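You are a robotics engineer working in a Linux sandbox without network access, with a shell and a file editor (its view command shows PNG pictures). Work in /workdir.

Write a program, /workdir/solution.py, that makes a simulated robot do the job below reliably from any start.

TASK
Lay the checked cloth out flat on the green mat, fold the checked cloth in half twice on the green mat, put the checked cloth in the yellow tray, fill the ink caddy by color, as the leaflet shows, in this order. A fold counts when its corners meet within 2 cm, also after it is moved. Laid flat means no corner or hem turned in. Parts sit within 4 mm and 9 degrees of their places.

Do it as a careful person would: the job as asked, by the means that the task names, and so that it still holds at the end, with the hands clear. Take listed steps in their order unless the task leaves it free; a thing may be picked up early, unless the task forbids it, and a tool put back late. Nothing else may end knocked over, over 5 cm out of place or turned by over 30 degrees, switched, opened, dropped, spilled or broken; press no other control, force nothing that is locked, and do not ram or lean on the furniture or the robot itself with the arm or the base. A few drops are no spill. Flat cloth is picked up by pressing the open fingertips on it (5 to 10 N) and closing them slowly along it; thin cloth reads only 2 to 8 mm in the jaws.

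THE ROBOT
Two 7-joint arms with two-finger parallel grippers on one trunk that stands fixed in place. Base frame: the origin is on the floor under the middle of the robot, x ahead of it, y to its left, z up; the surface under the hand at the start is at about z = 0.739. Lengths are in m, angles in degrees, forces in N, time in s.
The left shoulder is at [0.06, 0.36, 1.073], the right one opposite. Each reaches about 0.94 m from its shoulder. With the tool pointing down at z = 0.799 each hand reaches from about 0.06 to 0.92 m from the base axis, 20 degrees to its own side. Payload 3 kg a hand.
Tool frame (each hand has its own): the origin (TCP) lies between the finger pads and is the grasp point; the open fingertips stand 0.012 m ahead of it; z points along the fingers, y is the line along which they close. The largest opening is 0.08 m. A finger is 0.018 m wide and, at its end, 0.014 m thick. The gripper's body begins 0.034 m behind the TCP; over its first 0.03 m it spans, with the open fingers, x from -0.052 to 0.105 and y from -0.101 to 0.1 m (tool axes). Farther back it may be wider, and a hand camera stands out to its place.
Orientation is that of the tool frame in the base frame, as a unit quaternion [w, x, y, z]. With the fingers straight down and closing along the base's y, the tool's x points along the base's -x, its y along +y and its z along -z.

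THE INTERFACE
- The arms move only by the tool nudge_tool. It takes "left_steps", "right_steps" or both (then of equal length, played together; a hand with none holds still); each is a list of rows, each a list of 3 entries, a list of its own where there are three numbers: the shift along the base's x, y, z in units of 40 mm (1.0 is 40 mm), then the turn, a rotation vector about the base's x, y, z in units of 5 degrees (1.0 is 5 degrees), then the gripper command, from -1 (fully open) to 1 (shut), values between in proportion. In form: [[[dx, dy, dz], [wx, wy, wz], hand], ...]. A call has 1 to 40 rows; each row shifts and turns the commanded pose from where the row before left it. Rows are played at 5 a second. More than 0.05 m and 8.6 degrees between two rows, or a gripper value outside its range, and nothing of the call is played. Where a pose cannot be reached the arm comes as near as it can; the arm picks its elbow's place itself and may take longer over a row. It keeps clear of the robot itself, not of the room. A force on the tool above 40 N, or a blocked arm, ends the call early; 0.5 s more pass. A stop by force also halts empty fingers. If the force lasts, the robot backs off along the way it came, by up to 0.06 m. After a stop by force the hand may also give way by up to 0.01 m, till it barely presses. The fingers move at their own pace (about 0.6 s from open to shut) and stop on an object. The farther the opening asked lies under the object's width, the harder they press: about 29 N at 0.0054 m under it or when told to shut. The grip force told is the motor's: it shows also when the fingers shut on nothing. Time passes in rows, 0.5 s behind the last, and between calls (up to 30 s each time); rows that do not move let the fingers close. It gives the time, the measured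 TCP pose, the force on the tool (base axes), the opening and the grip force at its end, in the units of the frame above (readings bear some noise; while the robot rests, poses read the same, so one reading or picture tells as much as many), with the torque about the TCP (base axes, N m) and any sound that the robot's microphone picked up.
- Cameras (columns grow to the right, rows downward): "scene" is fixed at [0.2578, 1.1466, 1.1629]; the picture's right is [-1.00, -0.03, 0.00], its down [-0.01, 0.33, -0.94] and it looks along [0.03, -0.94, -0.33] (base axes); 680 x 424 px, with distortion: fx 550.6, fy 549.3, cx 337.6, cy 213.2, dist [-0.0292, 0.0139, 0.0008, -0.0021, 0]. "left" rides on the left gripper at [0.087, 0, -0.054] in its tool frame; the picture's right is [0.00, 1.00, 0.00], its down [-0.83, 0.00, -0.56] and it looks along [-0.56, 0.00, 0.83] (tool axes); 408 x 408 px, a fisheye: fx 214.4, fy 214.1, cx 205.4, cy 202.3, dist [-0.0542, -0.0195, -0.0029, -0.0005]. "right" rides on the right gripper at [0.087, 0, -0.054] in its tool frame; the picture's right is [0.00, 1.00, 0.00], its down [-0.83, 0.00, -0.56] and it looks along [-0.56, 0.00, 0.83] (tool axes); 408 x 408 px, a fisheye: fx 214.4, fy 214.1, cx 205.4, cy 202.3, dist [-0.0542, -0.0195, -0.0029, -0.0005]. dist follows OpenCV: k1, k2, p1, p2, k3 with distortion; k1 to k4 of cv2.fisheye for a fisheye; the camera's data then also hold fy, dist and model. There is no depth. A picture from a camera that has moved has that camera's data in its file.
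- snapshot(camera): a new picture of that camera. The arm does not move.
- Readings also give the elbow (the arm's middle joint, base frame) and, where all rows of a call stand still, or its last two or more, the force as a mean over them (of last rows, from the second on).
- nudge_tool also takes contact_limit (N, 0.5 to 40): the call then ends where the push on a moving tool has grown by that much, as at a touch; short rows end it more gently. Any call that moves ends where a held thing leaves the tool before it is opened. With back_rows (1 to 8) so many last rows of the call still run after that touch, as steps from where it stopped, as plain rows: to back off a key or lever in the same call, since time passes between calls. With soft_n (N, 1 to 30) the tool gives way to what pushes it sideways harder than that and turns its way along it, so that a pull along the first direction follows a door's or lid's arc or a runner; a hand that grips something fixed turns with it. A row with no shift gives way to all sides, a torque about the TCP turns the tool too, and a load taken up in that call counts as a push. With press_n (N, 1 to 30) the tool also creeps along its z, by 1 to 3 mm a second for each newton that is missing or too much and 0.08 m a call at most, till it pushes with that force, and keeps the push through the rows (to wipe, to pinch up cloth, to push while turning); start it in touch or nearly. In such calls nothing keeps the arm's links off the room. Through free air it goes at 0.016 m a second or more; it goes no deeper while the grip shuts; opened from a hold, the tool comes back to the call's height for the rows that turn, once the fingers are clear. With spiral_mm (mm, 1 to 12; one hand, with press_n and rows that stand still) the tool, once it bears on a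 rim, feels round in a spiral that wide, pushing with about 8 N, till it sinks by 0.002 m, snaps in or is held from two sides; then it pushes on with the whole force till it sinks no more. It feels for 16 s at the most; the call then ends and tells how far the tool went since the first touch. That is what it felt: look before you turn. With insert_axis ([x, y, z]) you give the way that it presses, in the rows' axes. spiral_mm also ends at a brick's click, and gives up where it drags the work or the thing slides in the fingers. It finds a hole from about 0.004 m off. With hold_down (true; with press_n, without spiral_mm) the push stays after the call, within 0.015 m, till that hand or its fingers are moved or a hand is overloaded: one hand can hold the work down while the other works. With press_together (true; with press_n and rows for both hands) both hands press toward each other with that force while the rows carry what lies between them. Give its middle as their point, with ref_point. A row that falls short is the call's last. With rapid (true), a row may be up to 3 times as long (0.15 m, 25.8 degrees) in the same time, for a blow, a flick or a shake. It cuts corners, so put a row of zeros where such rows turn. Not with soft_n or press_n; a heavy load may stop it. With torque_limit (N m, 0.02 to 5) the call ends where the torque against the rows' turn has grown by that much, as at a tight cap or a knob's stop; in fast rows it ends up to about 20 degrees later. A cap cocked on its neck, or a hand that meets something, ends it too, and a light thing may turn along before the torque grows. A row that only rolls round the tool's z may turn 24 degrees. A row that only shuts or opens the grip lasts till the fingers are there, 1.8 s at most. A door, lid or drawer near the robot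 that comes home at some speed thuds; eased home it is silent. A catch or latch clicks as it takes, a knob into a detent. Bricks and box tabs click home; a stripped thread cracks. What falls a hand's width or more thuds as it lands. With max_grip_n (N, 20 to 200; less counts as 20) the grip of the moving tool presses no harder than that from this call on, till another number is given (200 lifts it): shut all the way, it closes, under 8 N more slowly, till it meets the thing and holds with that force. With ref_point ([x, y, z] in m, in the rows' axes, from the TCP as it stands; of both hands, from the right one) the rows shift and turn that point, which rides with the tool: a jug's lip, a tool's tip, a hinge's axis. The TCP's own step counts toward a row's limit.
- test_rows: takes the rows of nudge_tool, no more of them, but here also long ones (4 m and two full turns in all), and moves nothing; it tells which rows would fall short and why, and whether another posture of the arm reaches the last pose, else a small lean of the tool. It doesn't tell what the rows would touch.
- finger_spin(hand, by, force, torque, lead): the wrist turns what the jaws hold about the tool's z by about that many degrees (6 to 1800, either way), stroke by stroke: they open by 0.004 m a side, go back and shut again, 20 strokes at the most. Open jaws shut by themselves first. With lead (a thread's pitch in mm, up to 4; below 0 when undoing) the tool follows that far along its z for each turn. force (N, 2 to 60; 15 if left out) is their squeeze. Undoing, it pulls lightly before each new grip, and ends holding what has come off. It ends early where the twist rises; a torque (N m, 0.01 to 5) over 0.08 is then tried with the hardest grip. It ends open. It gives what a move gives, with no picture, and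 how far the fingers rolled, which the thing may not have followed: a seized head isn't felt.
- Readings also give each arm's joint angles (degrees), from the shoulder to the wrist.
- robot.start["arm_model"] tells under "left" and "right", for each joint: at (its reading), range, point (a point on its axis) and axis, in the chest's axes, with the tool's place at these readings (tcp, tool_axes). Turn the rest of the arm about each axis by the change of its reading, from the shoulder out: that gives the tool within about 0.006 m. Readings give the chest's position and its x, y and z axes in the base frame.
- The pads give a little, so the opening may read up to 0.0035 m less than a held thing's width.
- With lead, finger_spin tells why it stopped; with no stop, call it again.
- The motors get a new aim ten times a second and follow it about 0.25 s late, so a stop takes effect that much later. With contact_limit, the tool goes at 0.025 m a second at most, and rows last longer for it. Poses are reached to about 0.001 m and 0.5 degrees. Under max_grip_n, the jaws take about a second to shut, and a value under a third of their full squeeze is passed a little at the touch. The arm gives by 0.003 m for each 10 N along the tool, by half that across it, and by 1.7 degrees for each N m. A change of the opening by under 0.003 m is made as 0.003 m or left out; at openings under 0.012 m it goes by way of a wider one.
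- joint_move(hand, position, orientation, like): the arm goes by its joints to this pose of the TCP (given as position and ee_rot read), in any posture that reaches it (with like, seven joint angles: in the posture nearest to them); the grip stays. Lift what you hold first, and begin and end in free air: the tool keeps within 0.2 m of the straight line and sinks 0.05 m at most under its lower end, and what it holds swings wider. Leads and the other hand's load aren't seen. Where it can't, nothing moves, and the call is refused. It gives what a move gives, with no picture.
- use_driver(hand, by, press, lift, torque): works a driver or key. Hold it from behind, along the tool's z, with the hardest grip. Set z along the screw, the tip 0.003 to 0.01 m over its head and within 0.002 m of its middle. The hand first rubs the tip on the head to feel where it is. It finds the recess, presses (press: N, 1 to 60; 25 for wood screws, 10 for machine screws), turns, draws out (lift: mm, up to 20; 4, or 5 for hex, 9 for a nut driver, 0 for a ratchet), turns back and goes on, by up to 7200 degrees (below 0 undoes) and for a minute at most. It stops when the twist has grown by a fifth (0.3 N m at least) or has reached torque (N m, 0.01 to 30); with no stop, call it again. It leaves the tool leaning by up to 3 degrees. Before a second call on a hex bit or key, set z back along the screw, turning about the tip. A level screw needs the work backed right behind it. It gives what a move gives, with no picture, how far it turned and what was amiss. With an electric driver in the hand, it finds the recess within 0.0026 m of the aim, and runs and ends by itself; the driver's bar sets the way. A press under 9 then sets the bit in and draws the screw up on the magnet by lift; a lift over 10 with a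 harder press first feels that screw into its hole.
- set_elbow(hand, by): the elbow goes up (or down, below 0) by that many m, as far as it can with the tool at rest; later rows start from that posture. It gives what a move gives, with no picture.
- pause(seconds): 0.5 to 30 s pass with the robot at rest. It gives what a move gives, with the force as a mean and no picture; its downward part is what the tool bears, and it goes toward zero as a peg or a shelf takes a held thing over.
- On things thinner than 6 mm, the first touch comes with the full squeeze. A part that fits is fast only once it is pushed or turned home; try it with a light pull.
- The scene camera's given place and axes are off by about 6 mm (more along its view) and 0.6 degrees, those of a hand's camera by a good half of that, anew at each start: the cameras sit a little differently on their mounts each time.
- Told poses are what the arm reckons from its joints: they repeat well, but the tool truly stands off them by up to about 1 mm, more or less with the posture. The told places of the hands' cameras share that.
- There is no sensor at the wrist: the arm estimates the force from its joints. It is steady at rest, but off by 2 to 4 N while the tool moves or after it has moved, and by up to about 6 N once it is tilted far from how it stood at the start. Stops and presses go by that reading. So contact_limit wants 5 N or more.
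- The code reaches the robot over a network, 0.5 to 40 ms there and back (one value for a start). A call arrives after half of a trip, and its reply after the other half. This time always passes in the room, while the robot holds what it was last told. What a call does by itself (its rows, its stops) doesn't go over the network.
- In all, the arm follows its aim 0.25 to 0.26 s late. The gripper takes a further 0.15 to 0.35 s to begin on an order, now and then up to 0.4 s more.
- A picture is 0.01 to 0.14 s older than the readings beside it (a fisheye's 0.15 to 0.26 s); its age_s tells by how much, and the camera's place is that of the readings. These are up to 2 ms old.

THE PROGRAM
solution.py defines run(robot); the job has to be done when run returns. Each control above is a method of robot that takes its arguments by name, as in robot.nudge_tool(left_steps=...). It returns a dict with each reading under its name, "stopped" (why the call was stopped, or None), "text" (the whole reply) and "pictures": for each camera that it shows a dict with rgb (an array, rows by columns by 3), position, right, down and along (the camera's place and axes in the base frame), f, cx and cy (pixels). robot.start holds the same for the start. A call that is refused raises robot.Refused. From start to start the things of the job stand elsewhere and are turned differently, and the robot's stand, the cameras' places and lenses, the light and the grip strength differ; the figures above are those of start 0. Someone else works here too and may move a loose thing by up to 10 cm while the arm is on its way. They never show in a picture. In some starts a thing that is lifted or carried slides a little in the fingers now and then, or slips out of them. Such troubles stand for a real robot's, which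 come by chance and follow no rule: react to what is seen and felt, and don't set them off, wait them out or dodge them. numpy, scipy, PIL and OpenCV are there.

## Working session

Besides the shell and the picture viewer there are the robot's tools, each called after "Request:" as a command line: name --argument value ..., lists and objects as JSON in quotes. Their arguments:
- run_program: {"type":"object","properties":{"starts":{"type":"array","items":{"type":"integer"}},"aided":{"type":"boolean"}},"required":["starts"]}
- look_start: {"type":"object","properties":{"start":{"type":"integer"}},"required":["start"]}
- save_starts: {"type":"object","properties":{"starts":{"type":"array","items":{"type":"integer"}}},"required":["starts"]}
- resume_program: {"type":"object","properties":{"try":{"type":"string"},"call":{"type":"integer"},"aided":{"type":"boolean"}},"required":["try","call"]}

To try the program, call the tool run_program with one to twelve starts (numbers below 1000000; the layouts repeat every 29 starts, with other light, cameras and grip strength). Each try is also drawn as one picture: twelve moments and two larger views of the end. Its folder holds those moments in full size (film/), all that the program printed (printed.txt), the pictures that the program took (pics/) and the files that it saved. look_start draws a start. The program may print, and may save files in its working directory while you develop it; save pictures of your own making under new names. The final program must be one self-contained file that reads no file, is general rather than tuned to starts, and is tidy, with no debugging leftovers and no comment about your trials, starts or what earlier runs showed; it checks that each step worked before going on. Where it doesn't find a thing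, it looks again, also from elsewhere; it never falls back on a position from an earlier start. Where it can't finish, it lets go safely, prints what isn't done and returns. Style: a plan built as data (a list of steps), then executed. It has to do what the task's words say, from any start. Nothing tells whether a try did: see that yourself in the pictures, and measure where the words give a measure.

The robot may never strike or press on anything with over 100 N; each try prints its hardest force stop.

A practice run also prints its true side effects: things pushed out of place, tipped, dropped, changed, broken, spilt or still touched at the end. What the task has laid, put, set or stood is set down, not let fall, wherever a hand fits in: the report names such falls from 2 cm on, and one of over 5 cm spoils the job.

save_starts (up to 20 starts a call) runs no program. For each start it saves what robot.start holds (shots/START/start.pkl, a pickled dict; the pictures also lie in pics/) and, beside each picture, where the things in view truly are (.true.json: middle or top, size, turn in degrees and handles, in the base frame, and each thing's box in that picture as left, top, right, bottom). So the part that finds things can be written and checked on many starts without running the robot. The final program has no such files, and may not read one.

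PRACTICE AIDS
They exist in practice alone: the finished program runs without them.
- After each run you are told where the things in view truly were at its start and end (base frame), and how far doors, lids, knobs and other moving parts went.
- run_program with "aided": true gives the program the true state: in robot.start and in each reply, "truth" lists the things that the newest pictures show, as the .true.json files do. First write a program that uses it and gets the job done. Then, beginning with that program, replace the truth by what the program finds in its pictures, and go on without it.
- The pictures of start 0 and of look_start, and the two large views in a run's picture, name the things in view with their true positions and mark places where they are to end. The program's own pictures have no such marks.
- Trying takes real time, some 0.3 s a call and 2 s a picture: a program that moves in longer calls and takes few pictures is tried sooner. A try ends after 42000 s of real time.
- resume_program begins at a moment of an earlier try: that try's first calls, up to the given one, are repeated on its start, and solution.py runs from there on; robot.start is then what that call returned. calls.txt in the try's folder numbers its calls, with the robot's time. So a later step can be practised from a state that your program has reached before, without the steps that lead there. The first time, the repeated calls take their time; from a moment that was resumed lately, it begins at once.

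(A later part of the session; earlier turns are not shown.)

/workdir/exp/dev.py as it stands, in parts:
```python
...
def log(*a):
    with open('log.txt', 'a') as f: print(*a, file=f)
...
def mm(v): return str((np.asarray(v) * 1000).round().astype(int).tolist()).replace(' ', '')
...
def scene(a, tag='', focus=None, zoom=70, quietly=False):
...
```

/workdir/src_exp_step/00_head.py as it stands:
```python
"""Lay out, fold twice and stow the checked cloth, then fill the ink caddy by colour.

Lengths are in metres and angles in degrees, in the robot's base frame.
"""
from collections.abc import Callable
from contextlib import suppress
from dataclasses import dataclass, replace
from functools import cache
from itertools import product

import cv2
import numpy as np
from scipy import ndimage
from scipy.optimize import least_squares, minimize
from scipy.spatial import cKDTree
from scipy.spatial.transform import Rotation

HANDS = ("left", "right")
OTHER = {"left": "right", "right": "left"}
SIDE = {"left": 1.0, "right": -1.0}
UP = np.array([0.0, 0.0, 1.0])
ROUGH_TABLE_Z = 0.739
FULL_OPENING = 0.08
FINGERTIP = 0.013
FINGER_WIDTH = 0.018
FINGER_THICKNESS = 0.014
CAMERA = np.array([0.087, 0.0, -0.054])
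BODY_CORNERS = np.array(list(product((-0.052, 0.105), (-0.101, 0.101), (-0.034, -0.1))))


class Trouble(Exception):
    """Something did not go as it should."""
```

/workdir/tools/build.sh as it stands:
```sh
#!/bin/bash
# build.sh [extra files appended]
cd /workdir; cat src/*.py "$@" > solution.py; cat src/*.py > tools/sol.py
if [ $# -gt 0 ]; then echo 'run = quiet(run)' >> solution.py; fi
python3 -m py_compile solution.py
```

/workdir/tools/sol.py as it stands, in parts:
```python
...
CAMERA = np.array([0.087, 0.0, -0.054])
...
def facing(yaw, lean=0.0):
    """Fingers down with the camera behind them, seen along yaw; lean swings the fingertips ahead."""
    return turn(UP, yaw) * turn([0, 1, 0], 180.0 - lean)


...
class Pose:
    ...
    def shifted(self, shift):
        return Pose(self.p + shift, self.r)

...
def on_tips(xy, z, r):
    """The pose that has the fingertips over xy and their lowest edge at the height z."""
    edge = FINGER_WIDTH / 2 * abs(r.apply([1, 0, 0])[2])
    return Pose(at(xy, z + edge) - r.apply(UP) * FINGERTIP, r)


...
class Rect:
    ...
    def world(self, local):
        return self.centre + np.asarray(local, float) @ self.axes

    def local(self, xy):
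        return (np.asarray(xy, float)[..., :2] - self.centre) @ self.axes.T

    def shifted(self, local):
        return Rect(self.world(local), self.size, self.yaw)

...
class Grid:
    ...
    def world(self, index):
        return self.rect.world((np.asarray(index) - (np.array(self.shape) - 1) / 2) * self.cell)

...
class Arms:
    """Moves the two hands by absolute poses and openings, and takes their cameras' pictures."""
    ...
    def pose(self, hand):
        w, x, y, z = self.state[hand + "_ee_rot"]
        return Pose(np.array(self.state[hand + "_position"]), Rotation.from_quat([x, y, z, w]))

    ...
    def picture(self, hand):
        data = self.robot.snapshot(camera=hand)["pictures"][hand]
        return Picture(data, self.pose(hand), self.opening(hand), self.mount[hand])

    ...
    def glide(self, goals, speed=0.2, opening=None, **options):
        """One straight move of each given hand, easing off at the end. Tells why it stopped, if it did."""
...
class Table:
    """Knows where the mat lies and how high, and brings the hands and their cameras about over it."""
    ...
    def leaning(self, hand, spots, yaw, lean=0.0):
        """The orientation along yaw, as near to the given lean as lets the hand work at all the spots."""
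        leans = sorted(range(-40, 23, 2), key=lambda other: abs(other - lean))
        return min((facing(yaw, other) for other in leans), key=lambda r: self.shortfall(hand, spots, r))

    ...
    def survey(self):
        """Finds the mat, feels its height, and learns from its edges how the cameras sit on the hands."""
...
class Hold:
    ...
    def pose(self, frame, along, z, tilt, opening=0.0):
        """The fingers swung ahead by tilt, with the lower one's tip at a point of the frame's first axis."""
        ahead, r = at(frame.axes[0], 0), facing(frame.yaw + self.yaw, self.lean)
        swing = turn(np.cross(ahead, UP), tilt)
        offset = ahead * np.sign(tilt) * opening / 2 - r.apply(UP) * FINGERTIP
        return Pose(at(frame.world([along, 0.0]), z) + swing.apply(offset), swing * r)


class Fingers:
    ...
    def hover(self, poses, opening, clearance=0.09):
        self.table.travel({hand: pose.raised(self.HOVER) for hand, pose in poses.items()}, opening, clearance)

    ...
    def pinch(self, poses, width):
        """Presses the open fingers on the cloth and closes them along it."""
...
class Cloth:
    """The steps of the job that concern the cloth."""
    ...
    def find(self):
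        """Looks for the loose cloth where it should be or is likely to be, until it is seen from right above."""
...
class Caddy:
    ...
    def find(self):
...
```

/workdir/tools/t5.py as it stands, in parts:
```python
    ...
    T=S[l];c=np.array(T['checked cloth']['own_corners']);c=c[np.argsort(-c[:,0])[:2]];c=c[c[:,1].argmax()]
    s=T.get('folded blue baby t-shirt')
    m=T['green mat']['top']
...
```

View /workdir/runs/123_start230/film.png

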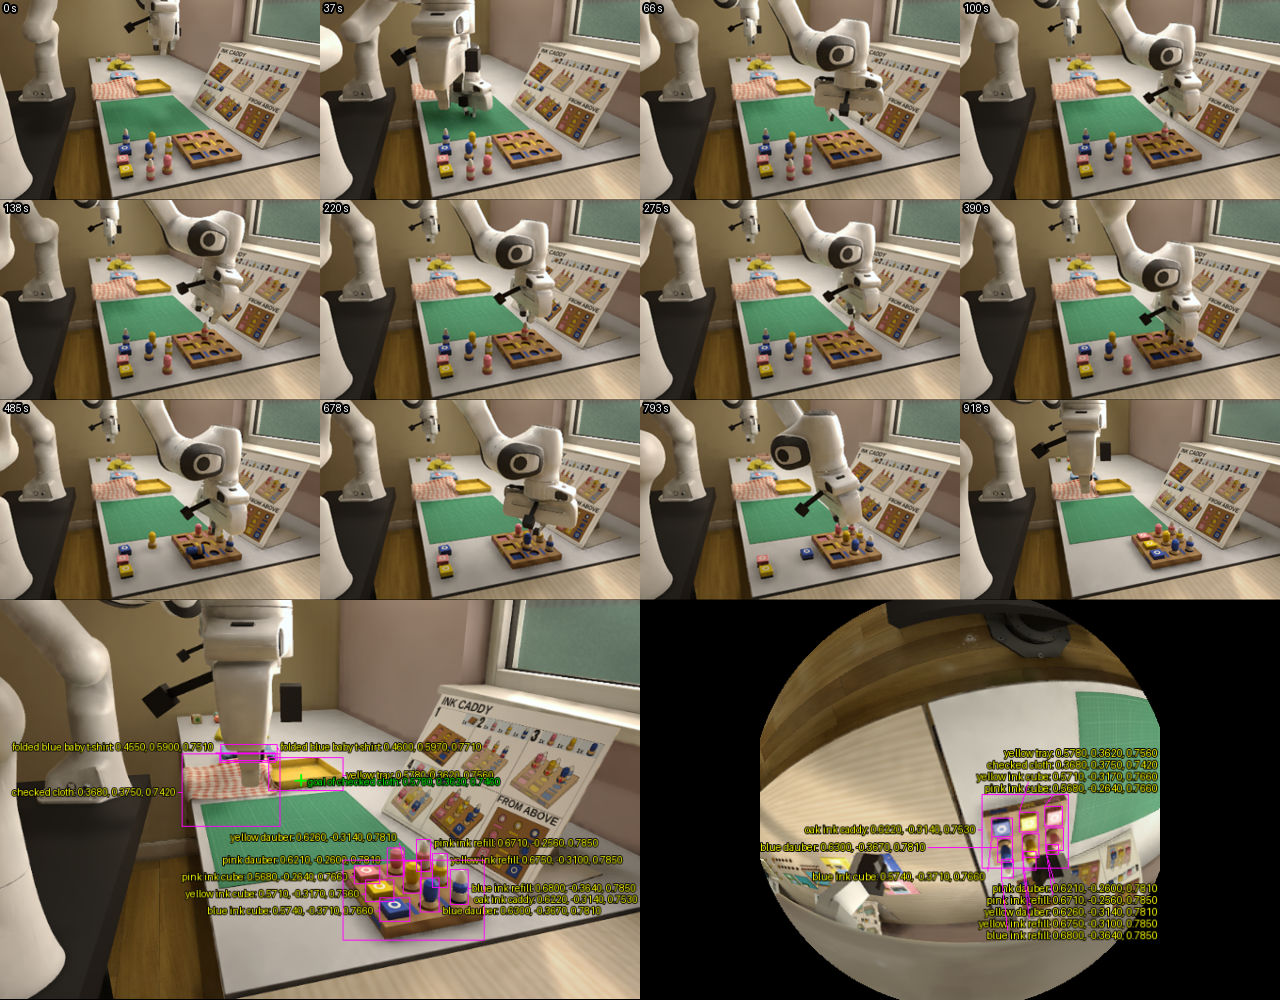

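```bash
cd /workdir && for d in 071_start6 072_start27 073_start6 074_start6 110_start27; do echo "== $d"; awk '/^def run\(robot\)/{n=NR} {l[NR]=$0} END{for(i=n;i<=NR;i++)print l[i]}' runs/$d/solution.py | cut -c1-220 | head -28; echo "-- printed"; head -c 700 runs/$d/printed.txt; done
```

```text
== 071_start6
def run(robot):
    a=Arms(robot);t=Table(a);t.survey();c=Cloth(t);m=t.mat
    a.play({'left':[(a.pose('left'),0.04)]*12},press_n=25)
    out=[a.pose('left').p[2]-t.z,a.state['left_contact_force']]
    for k in range(16):
        s=a.glide({'right':a.pose('right').shifted(at(-m.axes[1]*0.01,0))},0.03)
        f=a.state['right_contact_force'];out.append((f[1],a.state['left_contact_force'][2]))
        if s or f[1]>28: break
    print(out,s,a.opening('right'));scene(a,'x',quietly=True);a.picture('left')
run = quiet(run)
-- printed
[np.float64(0.025499999999999967), [-0.8, -0.5, 28.0], (1.2, 27.4), (2.7, 27.5), (5.4, 27.9), (9.6, 28.6), (12.7, 29.0), (14.8, 29.1), (18.6, 29.2), (22.5, 30.1), (28.0, 29.0), (33.2, 28.9)] None 0.0023
== 072_start27
def run(robot):
    a=Arms(robot);t=Table(a);t.survey();c=Cloth(t);m=t.mat
    a.play({'left':[(a.pose('left'),0.04)]*12},press_n=25)
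    out=[a.pose('left').p[2]-t.z,a.state['left_contact_force']]
    for k in range(16):
        s=a.glide({'right':a.pose('right').shifted(at(-m.axes[1]*0.01,0))},0.03)
        f=a.state['right_contact_force'];out.append((f[1],a.state['left_contact_force'][2]))
        if s or f[1]>28: break
    print(out,s,a.opening('right'));scene(a,'x',quietly=True);a.picture('left')
run = quiet(run)
-- printed
[np.float64(0.02529999999999999), [-2.3, -1.1, 25.6], (2.5, 25.6), (5.4, 25.4), (8.0, 26.3), (11.9, 26.8), (14.7, 27.5), (15.7, 27.2), (17.6, 27.3), (21.2, 28.5), (25.5, 29.2), (28.0, 29.6), (32.2, 30.4)] None 0.0023
== 073_start6
def run(robot):
    a=Arms(robot);t=Table(a);t.survey();c=Cloth(t);m=t.mat
    a.play({'left':[(a.pose('left'),0.04)]*12},press_n=20)
    P0=a.pose('right');F=lambda:np.round(a.state['right_contact_force']).astype(int).tolist()
    def go(d,sp=0.05):
        s=a.glide({'right':P0.shifted(d)},sp);return F(),bool(s)
    print('pull',go([0,-0.07,0]))
    print('up',go([0,-0.05,0.1]),go([0,0.0,0.17]))
    print('near',go([0,-0.07,0]),go([-0.12,-0.04,0.0]),go([-0.2,0.03,0.0]))
    print('far',go([0,-0.07,0.02]),go([0.12,-0.055,0.03]),go([0.2,-0.01,0.03]),go([0,-0.03,0.02]))
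    for k in range(3):
        s=a.play({'right':[(P0.shifted([0,y,0.02]),0.0) for y in (0.04,0.04,-0.09-0.005*k,-0.09-0.005*k)*4]},rapid=True)
        print('jerk',s,F())
    scene(a,'x',quietly=True)
run = quiet(run)
-- printed
pull ([0, 17, 0], False)
up ([1, 16, -7], False) ([1, 7, -8], False)
near ([1, 18, 1], False) ([12, 18, 1], False) ([13, 10, 0], False)
far ([-1, 15, -2], False) ([-6, 11, -2], False) ([-8, 7, -1], False) ([2, 2, -1], False)
jerk None [1, 23, -1]
jerk None [3, 23, -1]
jerk None [2, 25, -2]
== 074_start6
def run(robot):
    a=Arms(robot);t=Table(a);t.survey();c=Cloth(t);m=t.mat
    C=scene(a);s=C[3]+unit(C[0]-C[3])*0.06;s[2]=t.z+0.012
    for yaw in (0,-90,-170,80):
        r=facing(yaw,-5);eye=s-r.apply([-0.56,0,0.83])*0.135+at(heading(yaw)*0.03,0.02)
        t.look_from('left',Pose(eye-r.apply([0.087,0,-0.054]),r))
run = quiet(run)
-- printed
== 110_start27
def run(robot):
    a=Arms(robot);a.asked_opening={'left':a.opening('left'),'right':0.0}
    rng=np.random.default_rng(1)
    a.play({'left':[(a.pose('left'),a.opening('left'))]*10},press_n=25)
    L0,R0=a.pose('left'),a.pose('right');out=[]
    F=lambda:np.round(a.state['right_contact_force']).astype(int).tolist()
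    for k in range(14):
        a.glide({'right':a.pose('right').shifted([0,-np.clip((22-F()[1])/1200,0,0.015),0])},0.02)
        R=a.pose('right');f0=F()[1]
        ax=[UP,[1,0,0],[0,1,0]][k%3];amp=[20,6,6][k%3]
        s=np.sin(np.linspace(0,4*np.pi,40));d=np.array([0.03*(k%2),0,0.04*(1-k%2)])
        st=a.play({'left':[(L0.turned(turn(ax,amp*v),L0.tip),a.asked_opening['left']) for v in s],'right':[(R.shifted(d*[v,0,abs(v)]),0.0) for v in s]})
        out.append((f0,F()[1],int(1000*(a.pose('right').p[1]-R0.p[1])),bool(st)))
        if a.pose('right').p[1]-R0.p[1]<-0.07: break
    log(out);scene(a,'x',zoom=130)
run = quiet(run)
-- printed
```

```bash
cd /workdir && ls runs/074_start6 runs/113_start27 runs/113_start6 | grep snap | paste -sd' '; cat runs/113_start27/log.txt | cut -c1-160 | tail -12
```

```text
snap001_s_.pkl snap002_l_.pkl snap003_l_.pkl snap004_l_.pkl snap005_l_.pkl snap001_l_survey.find_mat.pkl snap002_r_survey.find_mat.pkl snap003_r__sv.survey.pkl snap004_r__sv.survey.pkl snap005_r__sv.survey.pkl snap006_r__sv.survey.pkl snap007_l__sv.survey.pkl snap008_l__sv.survey.pkl snap009_l__sv.survey.pkl snap010_l__sv.survey.pkl snap011_l_survey.find_edge.pkl snap012_l_find.look.pkl snap013_s_slide.pkl snap014_l_find.look.pkl snap015_l_find.look.pkl snap016_s_slide.pkl snap017_l_find.look.pkl snap018_s_slide.pkl snap019_l_look_at_mat.look.pkl snap020_l_look_at_mat.look.pkl snap001_l_survey.find_mat.pkl snap002_r_survey.find_mat.pkl snap003_l__sv.survey.pkl snap004_l__sv.survey.pkl snap005_l__sv.survey.pkl snap006_l__sv.survey.pkl snap007_r__sv.survey.pkl snap008_r__sv.survey.pkl snap009_r__sv.survey.pkl snap010_r__sv.survey.pkl snap011_l_survey.find_edge.pkl snap012_l_find.look.pkl snap013_s_slide.pkl snap014_l_find.look.pkl snap015_l_find.look.pkl snap016_s_slide.pkl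 snap017_l_find.look.pkl snap018_s_slide.pkl snap019_r_find.look.pkl snap020_s_slide.pkl snap021_r_look_at_mat.look.pkl snap022_r_look_at_mat.look.pkl
   sight [12] at [-77,379] size [218,302] yaw -0.5 area 0.71 gaps [4,1,11,23]
60 c39 #13 slide sides [227, 301, 245, 285] top 22 0.75
   sight [14] at [-94,311] size [186,298] yaw 4.2 area 0.60 gaps [19,13,6,10]
   sight [15] at [-95,313] size [185,299] yaw 5.2 area 0.60 gaps [15,15,3,7]
88 c56 #16 slide sides [255, 298, 300, 299] top 18 0.97
   sight [17] at [-74,9] size [246,332] yaw 17.4 area 0.87 gaps [6,60,2,3]
114 c71 #18 slide 11.6 sides [282, 110, 302, 295] top 29 0.77
   sight [19, 20] at [63,20] size [288,273] yaw -13.7 area 0.83 gaps [12,74,7,0]
>> Not done: lay the cloth out flat on the mat
>> Not done: fold the cloth in half
>> Not done: fold the cloth in half again
>> Not done: put the cloth in the tray
```

```bash
cd /workdir/tools && python3 sn.py -s 500 -c 3 074_start6,2 074_start6,3 074_start6,4 074_start6,5 113_start6,12 113_start27,12; cat ../runs/110_start27/log.txt | cut -c1-400; cat sn.py
```

```text
[(4, 1, -14, False), (8, 5, -28, False), (11, 8, -41, False), (15, 10, -51, False), (15, 13, -60, False), (18, 11, -69, False), (15, 12, -77, False)]
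  #1 x [[245, 451, 699], [263, 150, 689], [479, 168, 761], [490, 473, 754]] top 0.778 open 0.79
import sys
from common import *
# usage: sn.py [-s size] [-c cols] run[,n,n-m..] ...
args=sys.argv[1:];size=300;cols=4
while args[0].startswith('-'):
    if args[0]=='-s': size=int(args[1])
    if args[0]=='-c': cols=int(args[1])
    args=args[2:]
ims=[]
for run in args:
  run,*sel=run.split(',')
  S=set()
  for s in sel:
    a,*b=s.split('-');S|=set(range(int(a),int(b[0] if b else a)+1))
  for n,o in snaps(run):
    if S and int(n.split('_')[0]) not in S: continue
    im=pic(o)['rgb']
    if im.shape[1]>500:
        c=o.get('focus')
        if c is None: im=im[80:340,130:390]
        else:
            u,v=project(pic(o),c).astype(int);r=o.get('zoom',110);u=np.clip(u,r,680-r);v=np.clip(v,r,424-r);im=im[v-r:v+r,u-r:u+r]
    else: im=im[::-1,::-1]
    ims.append(lab(cv2.resize(im,(size,size),interpolation=cv2.INTER_AREA if im.shape[0]>size else cv2.INTER_CUBIC),n[:size//10]))
save('a',grid(ims,cols))
```

View /workdir/v/a.png

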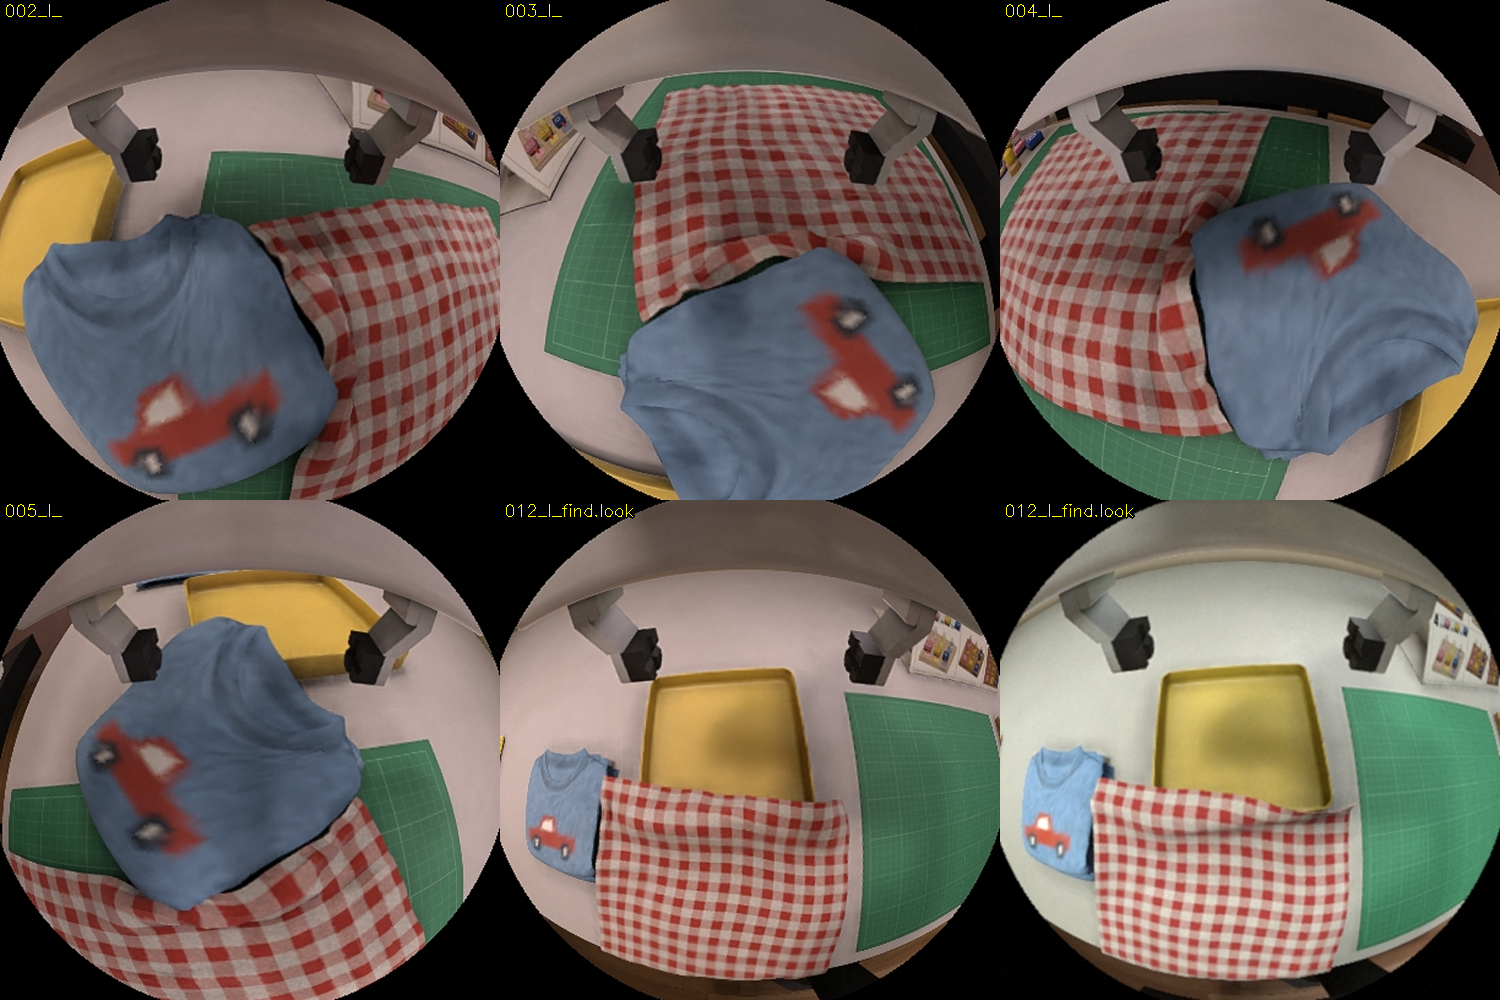

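```bash
cd /workdir && cat src/30_arms.py && grep -nE "^\s*(def |class |[A-Z_]+ = )" src/00_head.py src/10_geometry.py src/20_camera.py src/40_table.py | cut -d: -f3- | cut -c1-130
```

```text
# ---------------------------------------------------------------- arms

class Arms:
    """Moves the two hands by absolute poses and openings, and takes their cameras' pictures."""
    ROW_TIME = 0.2
    WRIST_BACK, WRIST_ASIDE = 0.207, 0.088
    STRETCH_RANGE = (0.235, 0.712)

    def __init__(self, robot):
        self.robot = robot
        self.state = robot.start
        chest = np.array(robot.start["chest position"])
        self.shoulder = {h: chest + [0.06, 0.36 * SIDE[h], 0.0] for h in HANDS}
        self.asked_opening = {h: FULL_OPENING for h in HANDS}
        self.mount = {h: np.zeros(6) for h in HANDS}

    def pose(self, hand):
        w, x, y, z = self.state[hand + "_ee_rot"]
        return Pose(np.array(self.state[hand + "_position"]), Rotation.from_quat([x, y, z, w]))

    def opening(self, hand):
        return self.state[hand + "_opening"]

    def picture(self, hand):
        data = self.robot.snapshot(camera=hand)["pictures"][hand]
        return Picture(data, self.pose(hand), self.opening(hand), self.mount[hand])

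    def bearing(self, hand, xy):
        return angle_of(np.asarray(xy)[:2] - self.shoulder[hand][:2])

    def twist(self, hand, pose):
        """How far the wrist is rolled from the middle of its range."""
        return wrap(pose.yaw - self.bearing(hand, pose.p) + 45 * SIDE[hand])

    def reserve(self, hand, *poses):
        """How much reach is left at the worst of the poses; below 0 where one is out of reach."""
        least = np.inf
        for pose in poses:
            x, y, z = pose.r.inv().apply(self.shoulder[hand] - pose.p)
            stretch = np.hypot(np.hypot(x, y) - self.WRIST_ASIDE, z + self.WRIST_BACK)
            least = min(least, stretch - self.STRETCH_RANGE[0], self.STRETCH_RANGE[1] - stretch,
                        (152 - abs(self.twist(hand, pose))) * 0.004)
        return least

    def within_reach(self, hand, pose, reserve=0.02):
        """The pose, shifted along the line from the shoulder as little as it takes to reach it."""
        outward = at(heading(self.bearing(hand, pose.p)), 0)
        options = (pose.shifted(outward * shift) for shift in sorted(np.arange(-100, 60) * 0.005, key=abs))
        return next((option for option in options if self.reserve(hand, option) >= reserve), pose)

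    @staticmethod
    def row(last, pose, opening):
        return [((pose.p - last.p) / 0.04).tolist(), ((pose.r * last.r.inv()).as_rotvec(degrees=True) / 5).tolist(),
                float(np.clip(1 - 2 * opening / FULL_OPENING, -1, 1))]

    def can_reach(self, hand, poses):
        """Whether the robot says that the hand gets through all the poses."""
        rows = [self.row(last, pose, self.asked_opening[hand]) for last, pose in zip([self.pose(hand)] + poses, poses)]
        return "fall short" not in self.robot.test_rows(**{hand + "_steps": rows})["text"]

    def play(self, tracks, **options):
        """Plays a list of (pose, opening) for each hand, a row for each entry. Tells why it stopped, if it did."""
        rows = {}
        for hand, track in tracks.items():
            before = [self.pose(hand)] + [pose for pose, _ in track]
            rows[hand] = [self.row(last, *entry) for last, entry in zip(before, track)]
            self.asked_opening[hand] = track[-1][1]
        for first in range(0, max(map(len, rows.values())), 40):
            steps = {hand + "_steps": rows[hand][first:first + 40] for hand in rows}
            self.state = self.robot.nudge_tool(**steps, **options)
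            if self.state["stopped"]:
                break
        return self.state["stopped"]

    def between(self, hand, start, goal, share):
        """A pose on the way to the goal, with the wrist rolling the way round that its range allows."""
        roll = (self.twist(hand, goal) - self.twist(hand, start)
                + wrap(self.bearing(hand, goal.p) - self.bearing(hand, start.p)))
        if abs(wrap(goal.yaw - start.yaw)) < 20:
            roll = wrap(goal.yaw - start.yaw)
        pose = start.towards(Pose(goal.p, turn(UP, -roll) * goal.r), share)
        return Pose(pose.p, turn(UP, roll * share) * pose.r)

    def glide(self, goals, speed=0.2, opening=None, **options):
        """One straight move of each given hand, easing off at the end. Tells why it stopped, if it did."""
        starts = {hand: self.pose(hand) for hand in goals}
        rows = 1.0
        for hand, goal in goals.items():
            distance, angle = starts[hand].gap(self.between(hand, starts[hand], goal, 0.1))
            rows = max(rows, 10 * distance / (speed * self.ROW_TIME), 10 * angle / 7.5)
        pace = np.ones(int(np.ceil(rows)))
        if speed > 0.06 and rows > 1:
            pace = np.r_[0.5, pace[1:], 0.45, 0.15]
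        shares = np.cumsum(pace) / pace.sum()
        return self.play({hand: [(self.between(hand, starts[hand], goal, share),
                                  self.asked_opening[hand] if opening is None else opening) for share in shares]
                          for hand, goal in goals.items()}, **options)

    def move(self, goals, speed=0.2, opening=None, within=0.004):
        """Brings each given hand to its goal, or raises Trouble."""
        for _ in range(3):
            stopped = self.glide(goals, speed, opening)
            gaps = np.array([self.pose(hand).gap(goal) for hand, goal in goals.items()]).max(0)
            if gaps[0] <= within and gaps[1] <= 0.5 + 400 * within:
                return
            if stopped and "force" in stopped:
                raise Trouble("a hand met something on its way")
        if gaps[0] > within + 0.006 or gaps[1] > 5:
            raise Trouble("a hand cannot reach its goal")

    def lift(self, hands, height, speed=0.15):
        self.move({hand: self.pose(hand).raised(height) for hand in hands}, speed, within=0.01)

    def set_opening(self, hands, opening, **options):
        return self.play({hand: [(self.pose(hand), opening)] for hand in hands}, **options)

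    def swing_elbow_out(self, hand):
        """Close to the shoulder, the arm presses steadily only with its elbow low."""
        above = self.state[hand + "_elbow"][2] - self.shoulder[hand][2]
        if np.linalg.norm((self.pose(hand).p - self.shoulder[hand])[:2]) < 0.42 and above > 0.18:
            self.state = self.robot.set_elbow(hand=hand, by=0.16 - above)

    def is_wound_up(self, hand, way):
        """Whether a joint would come near the end of its range on the way."""
        start, angles = self.pose(hand), self.state[hand + "_joint angles"]
        if abs(angles[0] + wrap(self.bearing(hand, way[-1].p) - self.bearing(hand, start.p))) > 160:
            return True
        return angles[5] < 5 and not self.can_reach(hand, [
            self.between(hand, last, pose, share) for last, pose in zip([start] + way, way) for share in (0.33, 0.67, 1.0)])

    def unwind(self, hand, pose):
        """Brings the hand to the pose by the arm's joints, with the elbow up over the shoulder."""
        self.state = self.robot.joint_move(hand=hand, position=pose.p.tolist(), like=[0, 0, 0, 130, 0, 55, 0],
                                           orientation=np.roll(pose.r.as_quat(), 1).tolist())

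    def touch_down(self, hand, goal, force=5.0, speed=0.015):
        """Goes slowly towards the goal until the hand meets something; tells whether it did."""
        return bool(self.glide({hand: goal}, speed, contact_limit=force))


HANDS = ("left", "right")
OTHER = {"left": "right", "right": "left"}
SIDE = {"left": 1.0, "right": -1.0}
UP = np.array([0.0, 0.0, 1.0])
ROUGH_TABLE_Z = 0.739
FULL_OPENING = 0.08
FINGERTIP = 0.013
FINGER_WIDTH = 0.018
FINGER_THICKNESS = 0.014
CAMERA = np.array([0.087, 0.0, -0.054])
BODY_CORNERS = np.array(list(product((-0.052, 0.105), (-0.101, 0.101), (-0.034, -0.1))))
class Trouble(Exception):
def unit(v):
def heading(angle):
def angle_of(v):
def wrap(angle, period=360.0):
def at(xy, z):
def turn(axis, angle):
def facing(yaw, lean=0.0):
class Pose:
    def shifted(self, shift):
    def raised(self, height):
    def turned(self, swing, pivot):
    def towards(self, other, share):
    def gap(self, other):
    def yaw(self):
    def tip(self):
    def body(self):
def on_tips(xy, z, r):
class Rect:
    def axes(self):
    def world(self, local):
    def local(self, xy):
    def shifted(self, local):
    def corners(self):
    def inset(self, xy):
    def seen_along(self, yaw):
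    def around(points):
    def along(outline):
        def varied(v):
class Grid:
    def __init__(self, rect, cell):
    def world(self, index):
    def index(self, xy):
    def read(self, raster, xy):
    def disc(self, radius):
    def grown(self, mask, radius):
    def closed(self, mask, radius):
    def opened(self, mask, radius):
    def area(self, mask):
    def patches(self, mask, least_area):
    def outline(self, mask):
MOUNT_SPREAD = np.array([0.003] * 3 + [0.005] * 3)
class Picture:
    WIDEST_RAY = 1.03
    BODY_SLOPE = 0.34
    FINGER_BOXES = ((0.011, -0.002, 0.017, -0.011, 0.015), (0.014, 0.001, 0.030, -0.040, -0.008))
    def __init__(self, data, tool, opening, mount):
    def remount(self, mount):
    def pixels(self, points):
    def rays(self, pixels):
    def on_level(self, pixels, z):
    def unhidden_pixels(self):
    def colours(self, points):
def plan_view(pictures, grid, z):
def greenness(rgb):
def redness(rgb):
def yellowness(rgb):
def blueness(rgb):
def without_cast(rgb, bare_table):
MAT_SIZE = np.array([0.37, 0.41])
MAT_THICKNESS = 0.002
LEAFLET_SLOPE = 1.7
def rough_mat(pictures):
    def placed(v):
def mat_edge_pixels(picture):
class Table:
    def __init__(self, arms):
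    def z(self):
    def shortfall(self, hand, spots, r):
    def leaning(self, hand, spots, yaw, lean=0.0):
    def stance(self, spots, yaws, hands=HANDS):
        def strain(option):
    def rest_pose(self, hand, clear_of):
    def make_room(self, hand, xy):
    def withdraw(self):
    def hands_clear(self):
    def travel(self, goals, opening=None, clearance=0.11, speed=0.24):
        def lifted(pose):
    def unwind(self, hand):
    def way_to(self, hand, goal):
    def short_of_leaflet(self, pose):
    def look_from(self, hand, pose):
    def look_at(self, hand, xy, height, yaw=None, lean=-12.0):
    def nearer_hand(self, xy):
    def find_mat(self):
    def survey(self):
    def find_edge(self):
    def feel_mat(self, hand, pictures):
    def fit_cameras(self, views, height_felt):
        def unpack(v):
        def misses(v):
```

```bash
cd /workdir && cat src/50_sight.py && sed -n '/def leaning/,/def find_mat/p' src/40_table.py | head -120
```

```text
# ---------------------------------------------------------------- seeing the cloth and the tray

CLOTH_SIDE = 0.302
CLOTH_THICKNESS = 0.0011
CHECK_PERIOD = CLOTH_SIDE / 12
TRAY_SIDE = 0.195
TRAY_RIM = 0.028
TRAY_FLOOR = 0.004


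def table_view(table, pictures, z, cell):
    """The mat and the table to its left in the plan view, in true colours: grid, colours and what is in view."""
    mat = table.mat
    grid = Grid(Rect(mat.world([0.125, 0.22]), np.array([0.65, 0.96]), mat.yaw), cell)
    rgb, seen = plan_view(pictures, grid, z)
    return grid, without_cast(rgb, seen & (mat.inset(grid.xy) < -0.01)), seen


def tray_in(table, picture):
    """The tray's rim, fitted to those of its edges that nothing covers; None where too little of it shows."""
    grid, rgb, seen = table_view(table, [picture], table.z + TRAY_RIM, 0.002)
    patches = grid.patches(grid.opened(grid.closed(seen & (yellowness(rgb) > 0.1), 0.004), 0.004), 0.3 * TRAY_SIDE ** 2)
    if not patches:
        return None
    outline = grid.outline(patches[0])
    covered = grid.grown(~seen, 0.006) | grid.grown(grid.opened(redness(rgb) > 0.2, 0.002), 0.022)
    edges = outline[grid.read(covered, outline) < 0.5]
    box = Rect.around(outline)

    def placed(v):
        return Rect(box.centre + v[:2] / 1000, np.full(2, TRAY_SIDE), box.yaw + v[2])

    def misses(v):
        return 1000 * np.r_[placed(v).inset(edges), np.minimum(placed(v).inset(outline), 0)]

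    tray = placed(least_squares(misses, np.zeros(3), loss="soft_l1").x)
    return tray if np.sum(np.abs(tray.inset(edges)) < 0.005) * grid.cell > 1.5 * TRAY_SIDE else None


class Sight:
    """The cloth as the pictures show it in the plan view."""

    def __init__(self, table, pictures, height=0.002):
        grid, rgb, seen = table_view(table, pictures, table.mat_z + height, 0.0015)
        self.grid = grid
        yellow = grid.opened(seen & (yellowness(rgb) > 0.1), 0.006)
        laundry = grid.opened(seen & (blueness(rgb) > 0.1) & (table.mat.inset(grid.xy) < -0.005), 0.004)
        laundry = ndimage.binary_fill_holes(laundry)
        self.red = red = np.where(seen, redness(rgb), 0.0)
        checks = grid.opened(red > 0.2, 0.002)
        checked = grid.closed((red > 0.07) & grid.grown(checks, 0.012), 0.014)
        inset = table.mat.inset(grid.xy)
        mask = seen & (greenness(rgb) < 0.1) & (checked | (inset > 0.005)) & ~yellow & ~laundry
        patches = grid.patches(grid.opened(mask, 0.003) & grid.grown(checks, 0.03), 0.003)
        if not patches:
            raise Trouble("the cloth is not to be seen")
        self.mask = ndimage.binary_fill_holes(patches[0])
        self.area = grid.area(self.mask)
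        self.middle = grid.xy[self.mask].mean(0)
        self.outline = grid.outline(self.mask)
        self.edges = self.outline[grid.read(grid.grown(seen, -0.005), self.outline) > 0.5]
        self.at_laundry = self.outline[grid.read(grid.grown(laundry, 0.01), self.outline) > 0.5]
        self.rect = Rect.along(self.outline).seen_along(table.mat.yaw)

    def extent(self, frame, aside):
        """Where the cloth begins and ends along the frame's first axis, that far aside of it."""
        local = frame.local(self.outline)
        band = local[np.abs(local[:, 1] - aside) < 0.012, 0]
        if not (np.any(band < 0) and np.any(band > 0)):
            raise Trouble("the cloth does not lie as it should")
        return np.median(band[band < 0]), np.median(band[band > 0])

    def halfway(self, frame, aside):
        """The place along the frame's first axis that has as many checks before it as behind it."""
        begin, end = self.extent(frame, aside)
        band = Grid(Rect(frame.world([(begin + end) / 2, aside]), np.array([end - begin - 0.004, CHECK_PERIOD]),
                         frame.yaw), 0.001)
        stripes = self.grid.read(self.red, band.xy).mean(1)
        along = frame.local(band.xy[:, 0])[:, 0]
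        wave = (stripes - ndimage.gaussian_filter1d(stripes, 20)) * np.exp(-2j * np.pi * along / CHECK_PERIOD)
        phase = np.unwrap(np.angle(ndimage.gaussian_filter1d(wave, 14, mode="constant")))
        count = along / CHECK_PERIOD + phase / (2 * np.pi)
        stripe_edge = np.round(count[0] + count[-1] - 0.5) / 2 + 0.25
        return np.interp(stripe_edge, count, along)

    def corners(self):
        """The outline's outermost points towards the corners of its rectangle."""
        outward = np.sign(self.rect.local(self.rect.corners()))
        return self.outline[(self.rect.local(self.outline) @ outward.T).argmax(0)]

    def inward(self, tip):
        """The direction that leads into the cloth from a point of its outline."""
        xy = self.grid.xy[self.mask]
        return unit(xy[np.linalg.norm(xy - tip, axis=1) < 0.045].mean(0) - tip)

    def far_hem(self):
        """A frame between the two far corners, its first axis pointing away from the cloth."""
        left, right = self.corners()[[0, 3]]
        return Rect((left + right) / 2, self.rect.size, angle_of(left - right) - 90)

    def corner_gaps(self):
        """How far the cloth stays from each corner of its rectangle."""
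        return cKDTree(self.outline).query(self.rect.corners())[0]

    def follow(self, frame, outline):
        """Where a frame has gone, judged by a part of the outline that was seen with it before."""
        local, edges = frame.local(outline), cKDTree(self.edges)

        def moved(v):
            return Rect(frame.centre + v[:2] / 1000, frame.size, frame.yaw + v[2] / 2)

        def misses(v):
            return np.r_[edges.query(moved(v).world(local))[0] * 1000, 0.1 * v]

        v = np.zeros(3)
        for scale in (6.0, 1.5):
            v = least_squares(misses, v, loss="cauchy", f_scale=scale).x
        return moved(v)


    def leaning(self, hand, spots, yaw, lean=0.0):
        """The orientation along yaw, as near to the given lean as lets the hand work at all the spots."""
        leans = sorted(range(-40, 23, 2), key=lambda other: abs(other - lean))
        return min((facing(yaw, other) for other in leans), key=lambda r: self.shortfall(hand, spots, r))

    def stance(self, spots, yaws, hands=HANDS):
        """The hand that suits work at the spots best, and its orientation at each: along one of the yaws or against it."""
        def strain(option):
            hand, rs = option
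            twist = max(abs(self.arms.twist(hand, on_tips(xy, self.z, r))) for xy, r in zip(spots, rs))
            distance = np.linalg.norm(np.mean(spots, 0) - self.arms.shoulder[hand][:2])
            return (max(200 * self.shortfall(hand, [xy], r) + 8 * (1 + r.apply(UP)[2]) for xy, r in zip(spots, rs))
                    + (twist / 150) ** 2 + abs(distance - 0.5))

        return min(((hand, [self.leaning(hand, [xy], yaw + flip) for xy in spots])
                    for hand, yaw, flip in product(hands, yaws, (0, 180))), key=strain)

    def rest_pose(self, hand, clear_of):
        """A place for an idle hand, up and well to its own side of the given point."""
        aside = np.clip(SIDE[hand] * clear_of[1] + 0.42, 0.30, 0.85)
        xy = np.array([0.38, SIDE[hand] * aside])
        return Pose(at(xy, self.z + 0.27), facing(self.arms.bearing(hand, xy)))

    def make_room(self, hand, xy):
        """Takes the other hand out of the way of work at xy, unless it holds something."""
        other = OTHER[hand]
        now, rest = self.arms.pose(other), self.rest_pose(other, xy)
        if self.arms.asked_opening[other] and SIDE[other] * (rest.p[1] - now.p[1]) > 0.07:
            self.travel({other: rest})

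    def withdraw(self):
        self.travel({hand: self.rest_pose(hand, self.mat.centre) for hand in HANDS}, FULL_OPENING, clearance=0.15)

    def hands_clear(self):
        return all(self.arms.pose(hand).p[2] > self.z + 0.15 for hand in HANDS)

    def travel(self, goals, opening=None, clearance=0.11, speed=0.24):
        """Takes hands to their goals, keeping that high over the table on the way."""
        def lifted(pose):
            return pose.raised(max(0.0, self.z + clearance - pose.p[2]))

        arms = self.arms
        if any(arms.pose(hand).p[2] < self.z + clearance - 0.01 for hand in goals):
            arms.move({hand: lifted(arms.pose(hand)) for hand in goals}, speed, within=0.01)
        for hand, goal in goals.items():
            if arms.asked_opening[hand] and arms.is_wound_up(hand, self.way_to(hand, lifted(goal))):
                self.unwind(hand)
            for pose in self.way_to(hand, lifted(goal))[:-1]:
                arms.move({hand: pose}, speed, within=0.02)
        arms.move({hand: lifted(pose) for hand, pose in goals.items()}, speed, opening, within=0.008)
        if any(pose.p[2] < self.z + clearance for pose in goals.values()):
            arms.move(goals, min(speed, 0.15))

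    def unwind(self, hand):
        ahead = Pose(at(self.arms.shoulder[hand][:2] + [0.44, 0.0], self.z + 0.3), facing(0))
        self.make_room(hand, ahead.p)
        self.arms.glide({hand: Pose(ahead.p, self.arms.pose(hand).r)})
        self.arms.unwind(hand, ahead)

    def way_to(self, hand, goal):
        """The poses that lead to the goal. Where the straight way leaves the arm's reach, the hand turns at an easy distance."""
        arms, start = self.arms, self.arms.pose(hand)
        if arms.reserve(hand, *(arms.between(hand, start, goal, share) for share in np.linspace(0.1, 0.9, 9))) >= 0:
            return [goal]
        easy = arms.shoulder[hand][:2] + 0.55 * heading(arms.bearing(hand, (start.p + goal.p) / 2))
        return [Pose(at(easy, max(start.p[2], goal.p[2])), r) for r in (start.r, goal.r)] + [goal]

    def short_of_leaflet(self, pose):
        """The pose, drawn back as far as it takes to keep the gripper off the leaflet, which leans behind the mat."""
        x, y = self.mat.local(pose.body).T
        excess = (x - MAT_SIZE[0] / 2 - (pose.body[:, 2] - self.z) / LEAFLET_SLOPE).max() + 0.02
        return pose.shifted(at(self.mat.axes[0], 0) * -excess) if excess > 0 and y.min() < 0.19 else pose

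    def look_from(self, hand, pose):
        pose = self.arms.within_reach(hand, self.short_of_leaflet(pose))
        self.make_room(hand, pose.p)
        self.travel({hand: pose}, FULL_OPENING if self.arms.asked_opening[hand] else 0.0)
        return self.arms.picture(hand)

    def look_at(self, hand, xy, height, yaw=None, lean=-12.0):
        """A picture of the spot xy from about that height."""
        yaw = self.arms.bearing(hand, xy) if yaw is None else yaw
        eye = at(xy - heading(yaw) * 0.05 * height, self.z + height)
        poses = [Pose(eye - r.apply(CAMERA), r) for r in (facing(yaw, lean + more) for more in (0, 7, 14))]
        return self.look_from(hand, max(poses, key=lambda pose: min(self.arms.reserve(hand, pose), 0.02)))

    def nearer_hand(self, xy):
        return min(HANDS, key=lambda hand: abs(np.linalg.norm(xy - self.arms.shoulder[hand][:2]) - 0.45))

    def find_mat(self):
```

```bash
cd /workdir && cat > exp/e82.py <<'EOF'
def aim(t,hand,s,yaw,dist=0.14,pitch=20,side=0):
    # camera looks at s, pitched down by pitch degrees
    r=facing(yaw,56-pitch)
    d=r.apply([-0.56,0,0.83])
    if abs(np.degrees(np.arcsin(-d[2]))-pitch)>3: r=facing(yaw,pitch-56);d=r.apply([-0.56,0,0.83])
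    p=Pose(s-d*dist-r.apply(CAMERA),r)
    t.arms.glide({hand:p},0.15);return t.arms.picture(hand)
def shirts(a):
    o=a.robot.snapshot(camera='scene');return [(mm(x['centre']),int(x.get('yaw',0)),int(x.get('tilt',0))) for x in o['truth'] if 'shirt' in x['name']]
def run(robot):
    a=Arms(robot);t=Table(a);t.survey();c=Cloth(t);m=t.mat;f=c.fingers
    s=c.find();log(TRUTH['folded blue baby t-shirt'])
    hem=s.at_laundry;log('hem',mm(m.local(hem).min(0)),mm(m.local(hem).max(0)))
    spot=m.world([m.local(hem)[:,0].min()+0.01,m.local(hem)[:,1].mean()-0.06])
    r=t.leaning('left',[spot],m.yaw)
    g={'left':on_tips(spot,t.z,r)}
    f.hover(g,0.044);f.pinch(g,0.044)
    for k in range(3):
        a.glide({'left':a.pose('left').shifted([0.01,0.02,0.05])},0.05);scene(a,'up',zoom=80);a.picture('left')
        log(a.state['left_contact_force'],shirts(a))
EOF
tools/build.sh exp/dev.py exp/e82.py
```

```text
(no output)
```

Request:
run_program --starts '[6,27]' --aided true

```text
start 6: the program ran to its end; ended at 70 s after 51 calls; force stops 0; side effects: ink cloth is still touched; picture: runs/153_start6/film.png
truly, at the start (base frame, m): checked cloth middle [0.413, 0.317, 0.746], its own corners [[0.307, 0.489, 0.702], [0.297, 0.188, 0.68], [0.542, 0.165, 0.745], [0.566, 0.449, 0.773]], 85% lying open; green mat top [0.51, -0.067, 0.746], turned -91.0 degrees; yellow tray top [0.617, 0.305, 0.748], turned -87.0 degrees; pink ink cube middle [0.368, -0.371, 0.755], turned -98.0 degrees; pink dauber middle [0.377, -0.446, 0.77], turned -134.0 degrees; pink ink refill middle [0.33, -0.445, 0.774], turned -1.0 degrees; yellow ink cube middle [0.348, -0.503, 0.755], turned -151.0 degrees; yellow dauber middle [0.419, -0.314, 0.77], turned 52.0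 degrees; yellow ink refill middle [0.481, -0.384, 0.774], turned -70.0 degrees; blue ink cube middle [0.358, -0.312, 0.755], turned -106.0 degrees; blue dauber middle [0.422, -0.389, 0.77], turned -96.0 degrees; blue ink refill middle [0.466, -0.46, 0.774], turned -135.0 degrees; oak ink caddy middle [0.6, -0.395, 0.755], turned -91.0 degrees; yellow tray middle [0.617, 0.305, 0.758], turned -87.0 degrees; ink caddy leaflet middle [0.859, -0.218, 0.877], turned -87.0 degrees
truly, at the end (base frame, m): checked cloth middle [0.448, 0.442, 0.81], its own corners [[0.425, 0.532, 0.766], [0.286, 0.434, 0.74], [0.518, 0.315, 0.746], [0.566, 0.459, 0.813]], 46% lying open; green mat top [0.51, -0.067, 0.746], turned -91.0 degrees; yellow tray top [0.617, 0.305, 0.748], turned -87.0 degrees; pink ink cube middle [0.368, -0.371, 0.755], turned -98.0 degrees; pink dauber middle [0.377, -0.446, 0.77], turned -134.0 degrees; pink ink refill middle [0.33, -0.445, 0.774], turned -1.0 degrees; yellow ink cube middle [0.348, -0.503, 0.755], turned -151.0 degrees; yellow dauber middle [0.419, -0.314, 0.77], turned 52.0 degrees; yellow ink refill middle [0.481, -0.384, 0.774], turned -70.0 degrees; blue ink cube middle [0.358, -0.312, 0.755], turned -106.0 degrees; blue dauber middle [0.422, -0.389, 0.77], turned -96.0 degrees; blue ink refill middle [0.466, -0.46, 0.774], turned -135.0 degrees; folded blue baby t-shirt middle [0.522, 0.53, 0.792]; folded blue baby t-shirt middle [0.514, 0.52, 0.754]; yellow tray middle [0.617, 0.305, 0.758], turned -87.0 degrees; oak ink caddy middle [0.6, -0.395, 0.755], turned -91.0 degrees

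start 27: the program ran to its end; ended at 66 s after 50 calls; force stops 0; side effects: ink cloth is still touched; picture: runs/153_start27/film.png
truly, at the start (base frame, m): checked cloth middle [0.368, 0.375, 0.742], its own corners [[0.249, 0.534, 0.694], [0.27, 0.235, 0.673], [0.504, 0.224, 0.759], [0.505, 0.52, 0.773]], 84% lying open; green mat top [0.503, 0.004, 0.744], turned -86.0 degrees; yellow tray top [0.578, 0.362, 0.746], turned -82.0 degrees; pink ink cube middle [0.365, -0.332, 0.753], turned -92.0 degrees; pink dauber middle [0.48, -0.395, 0.768], turned 132.0 degrees; pink ink refill middle [0.43, -0.412, 0.772], turned -156.0 degrees; yellow ink cube middle [0.369, -0.382, 0.753], turned -85.0 degrees; yellow dauber middle [0.466, -0.258, 0.768], turned 137.0 degrees; yellow ink refill middle [0.507, -0.309, 0.772], turned 1.0 degrees; blue ink cube middle [0.377, -0.279, 0.753], turned 12.0 degrees; blue dauber middle [0.444, -0.32, 0.768], turned -63.0 degrees; blue ink refill middle [0.386, -0.23, 0.772], turned 88.0 degrees; yellow tray middle [0.578, 0.362, 0.756], turned -82.0 degrees; oak ink caddy middle [0.622, -0.314, 0.753], turned -86.0 degrees; ink caddy leaflet middle [0.85, -0.132, 0.875], turned -78.0 degrees; folded blue baby t-shirt middle [0.46, 0.597, 0.771]
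truly, at the end (base frame, m): checked cloth middle [0.385, 0.504, 0.815], its own corners [[0.384, 0.552, 0.788], [0.243, 0.539, 0.702], [0.447, 0.36, 0.743], [0.495, 0.527, 0.797]], 47% lying open; green mat top [0.503, 0.004, 0.744], turned -86.0 degrees; yellow tray top [0.578, 0.362, 0.746], turned -82.0 degrees; pink ink cube middle [0.365, -0.332, 0.753], turned -92.0 degrees; pink dauber middle [0.48, -0.395, 0.768], turned 132.0 degrees; pink ink refill middle [0.43, -0.412, 0.772], turned -156.0 degrees; yellow ink cube middle [0.369, -0.382, 0.753], turned -85.0 degrees; yellow dauber middle [0.466, -0.258, 0.768], turned 137.0 degrees; yellow ink refill middle [0.507, -0.309, 0.772], turned 1.0 degrees; blue ink cube middle [0.377, -0.279, 0.753], turned 12.0 degrees; blue dauber middle [0.444, -0.32, 0.768], turned -63.0 degrees; blue ink refill middle [0.386, -0.23, 0.772], turned 88.0 degrees; folded blue baby t-shirt middle [0.457, 0.598, 0.776]; yellow tray middle [0.578, 0.362, 0.756], turned -82.0 degrees; oak ink caddy middle [0.622, -0.314, 0.753], turned -86.0 degrees
```

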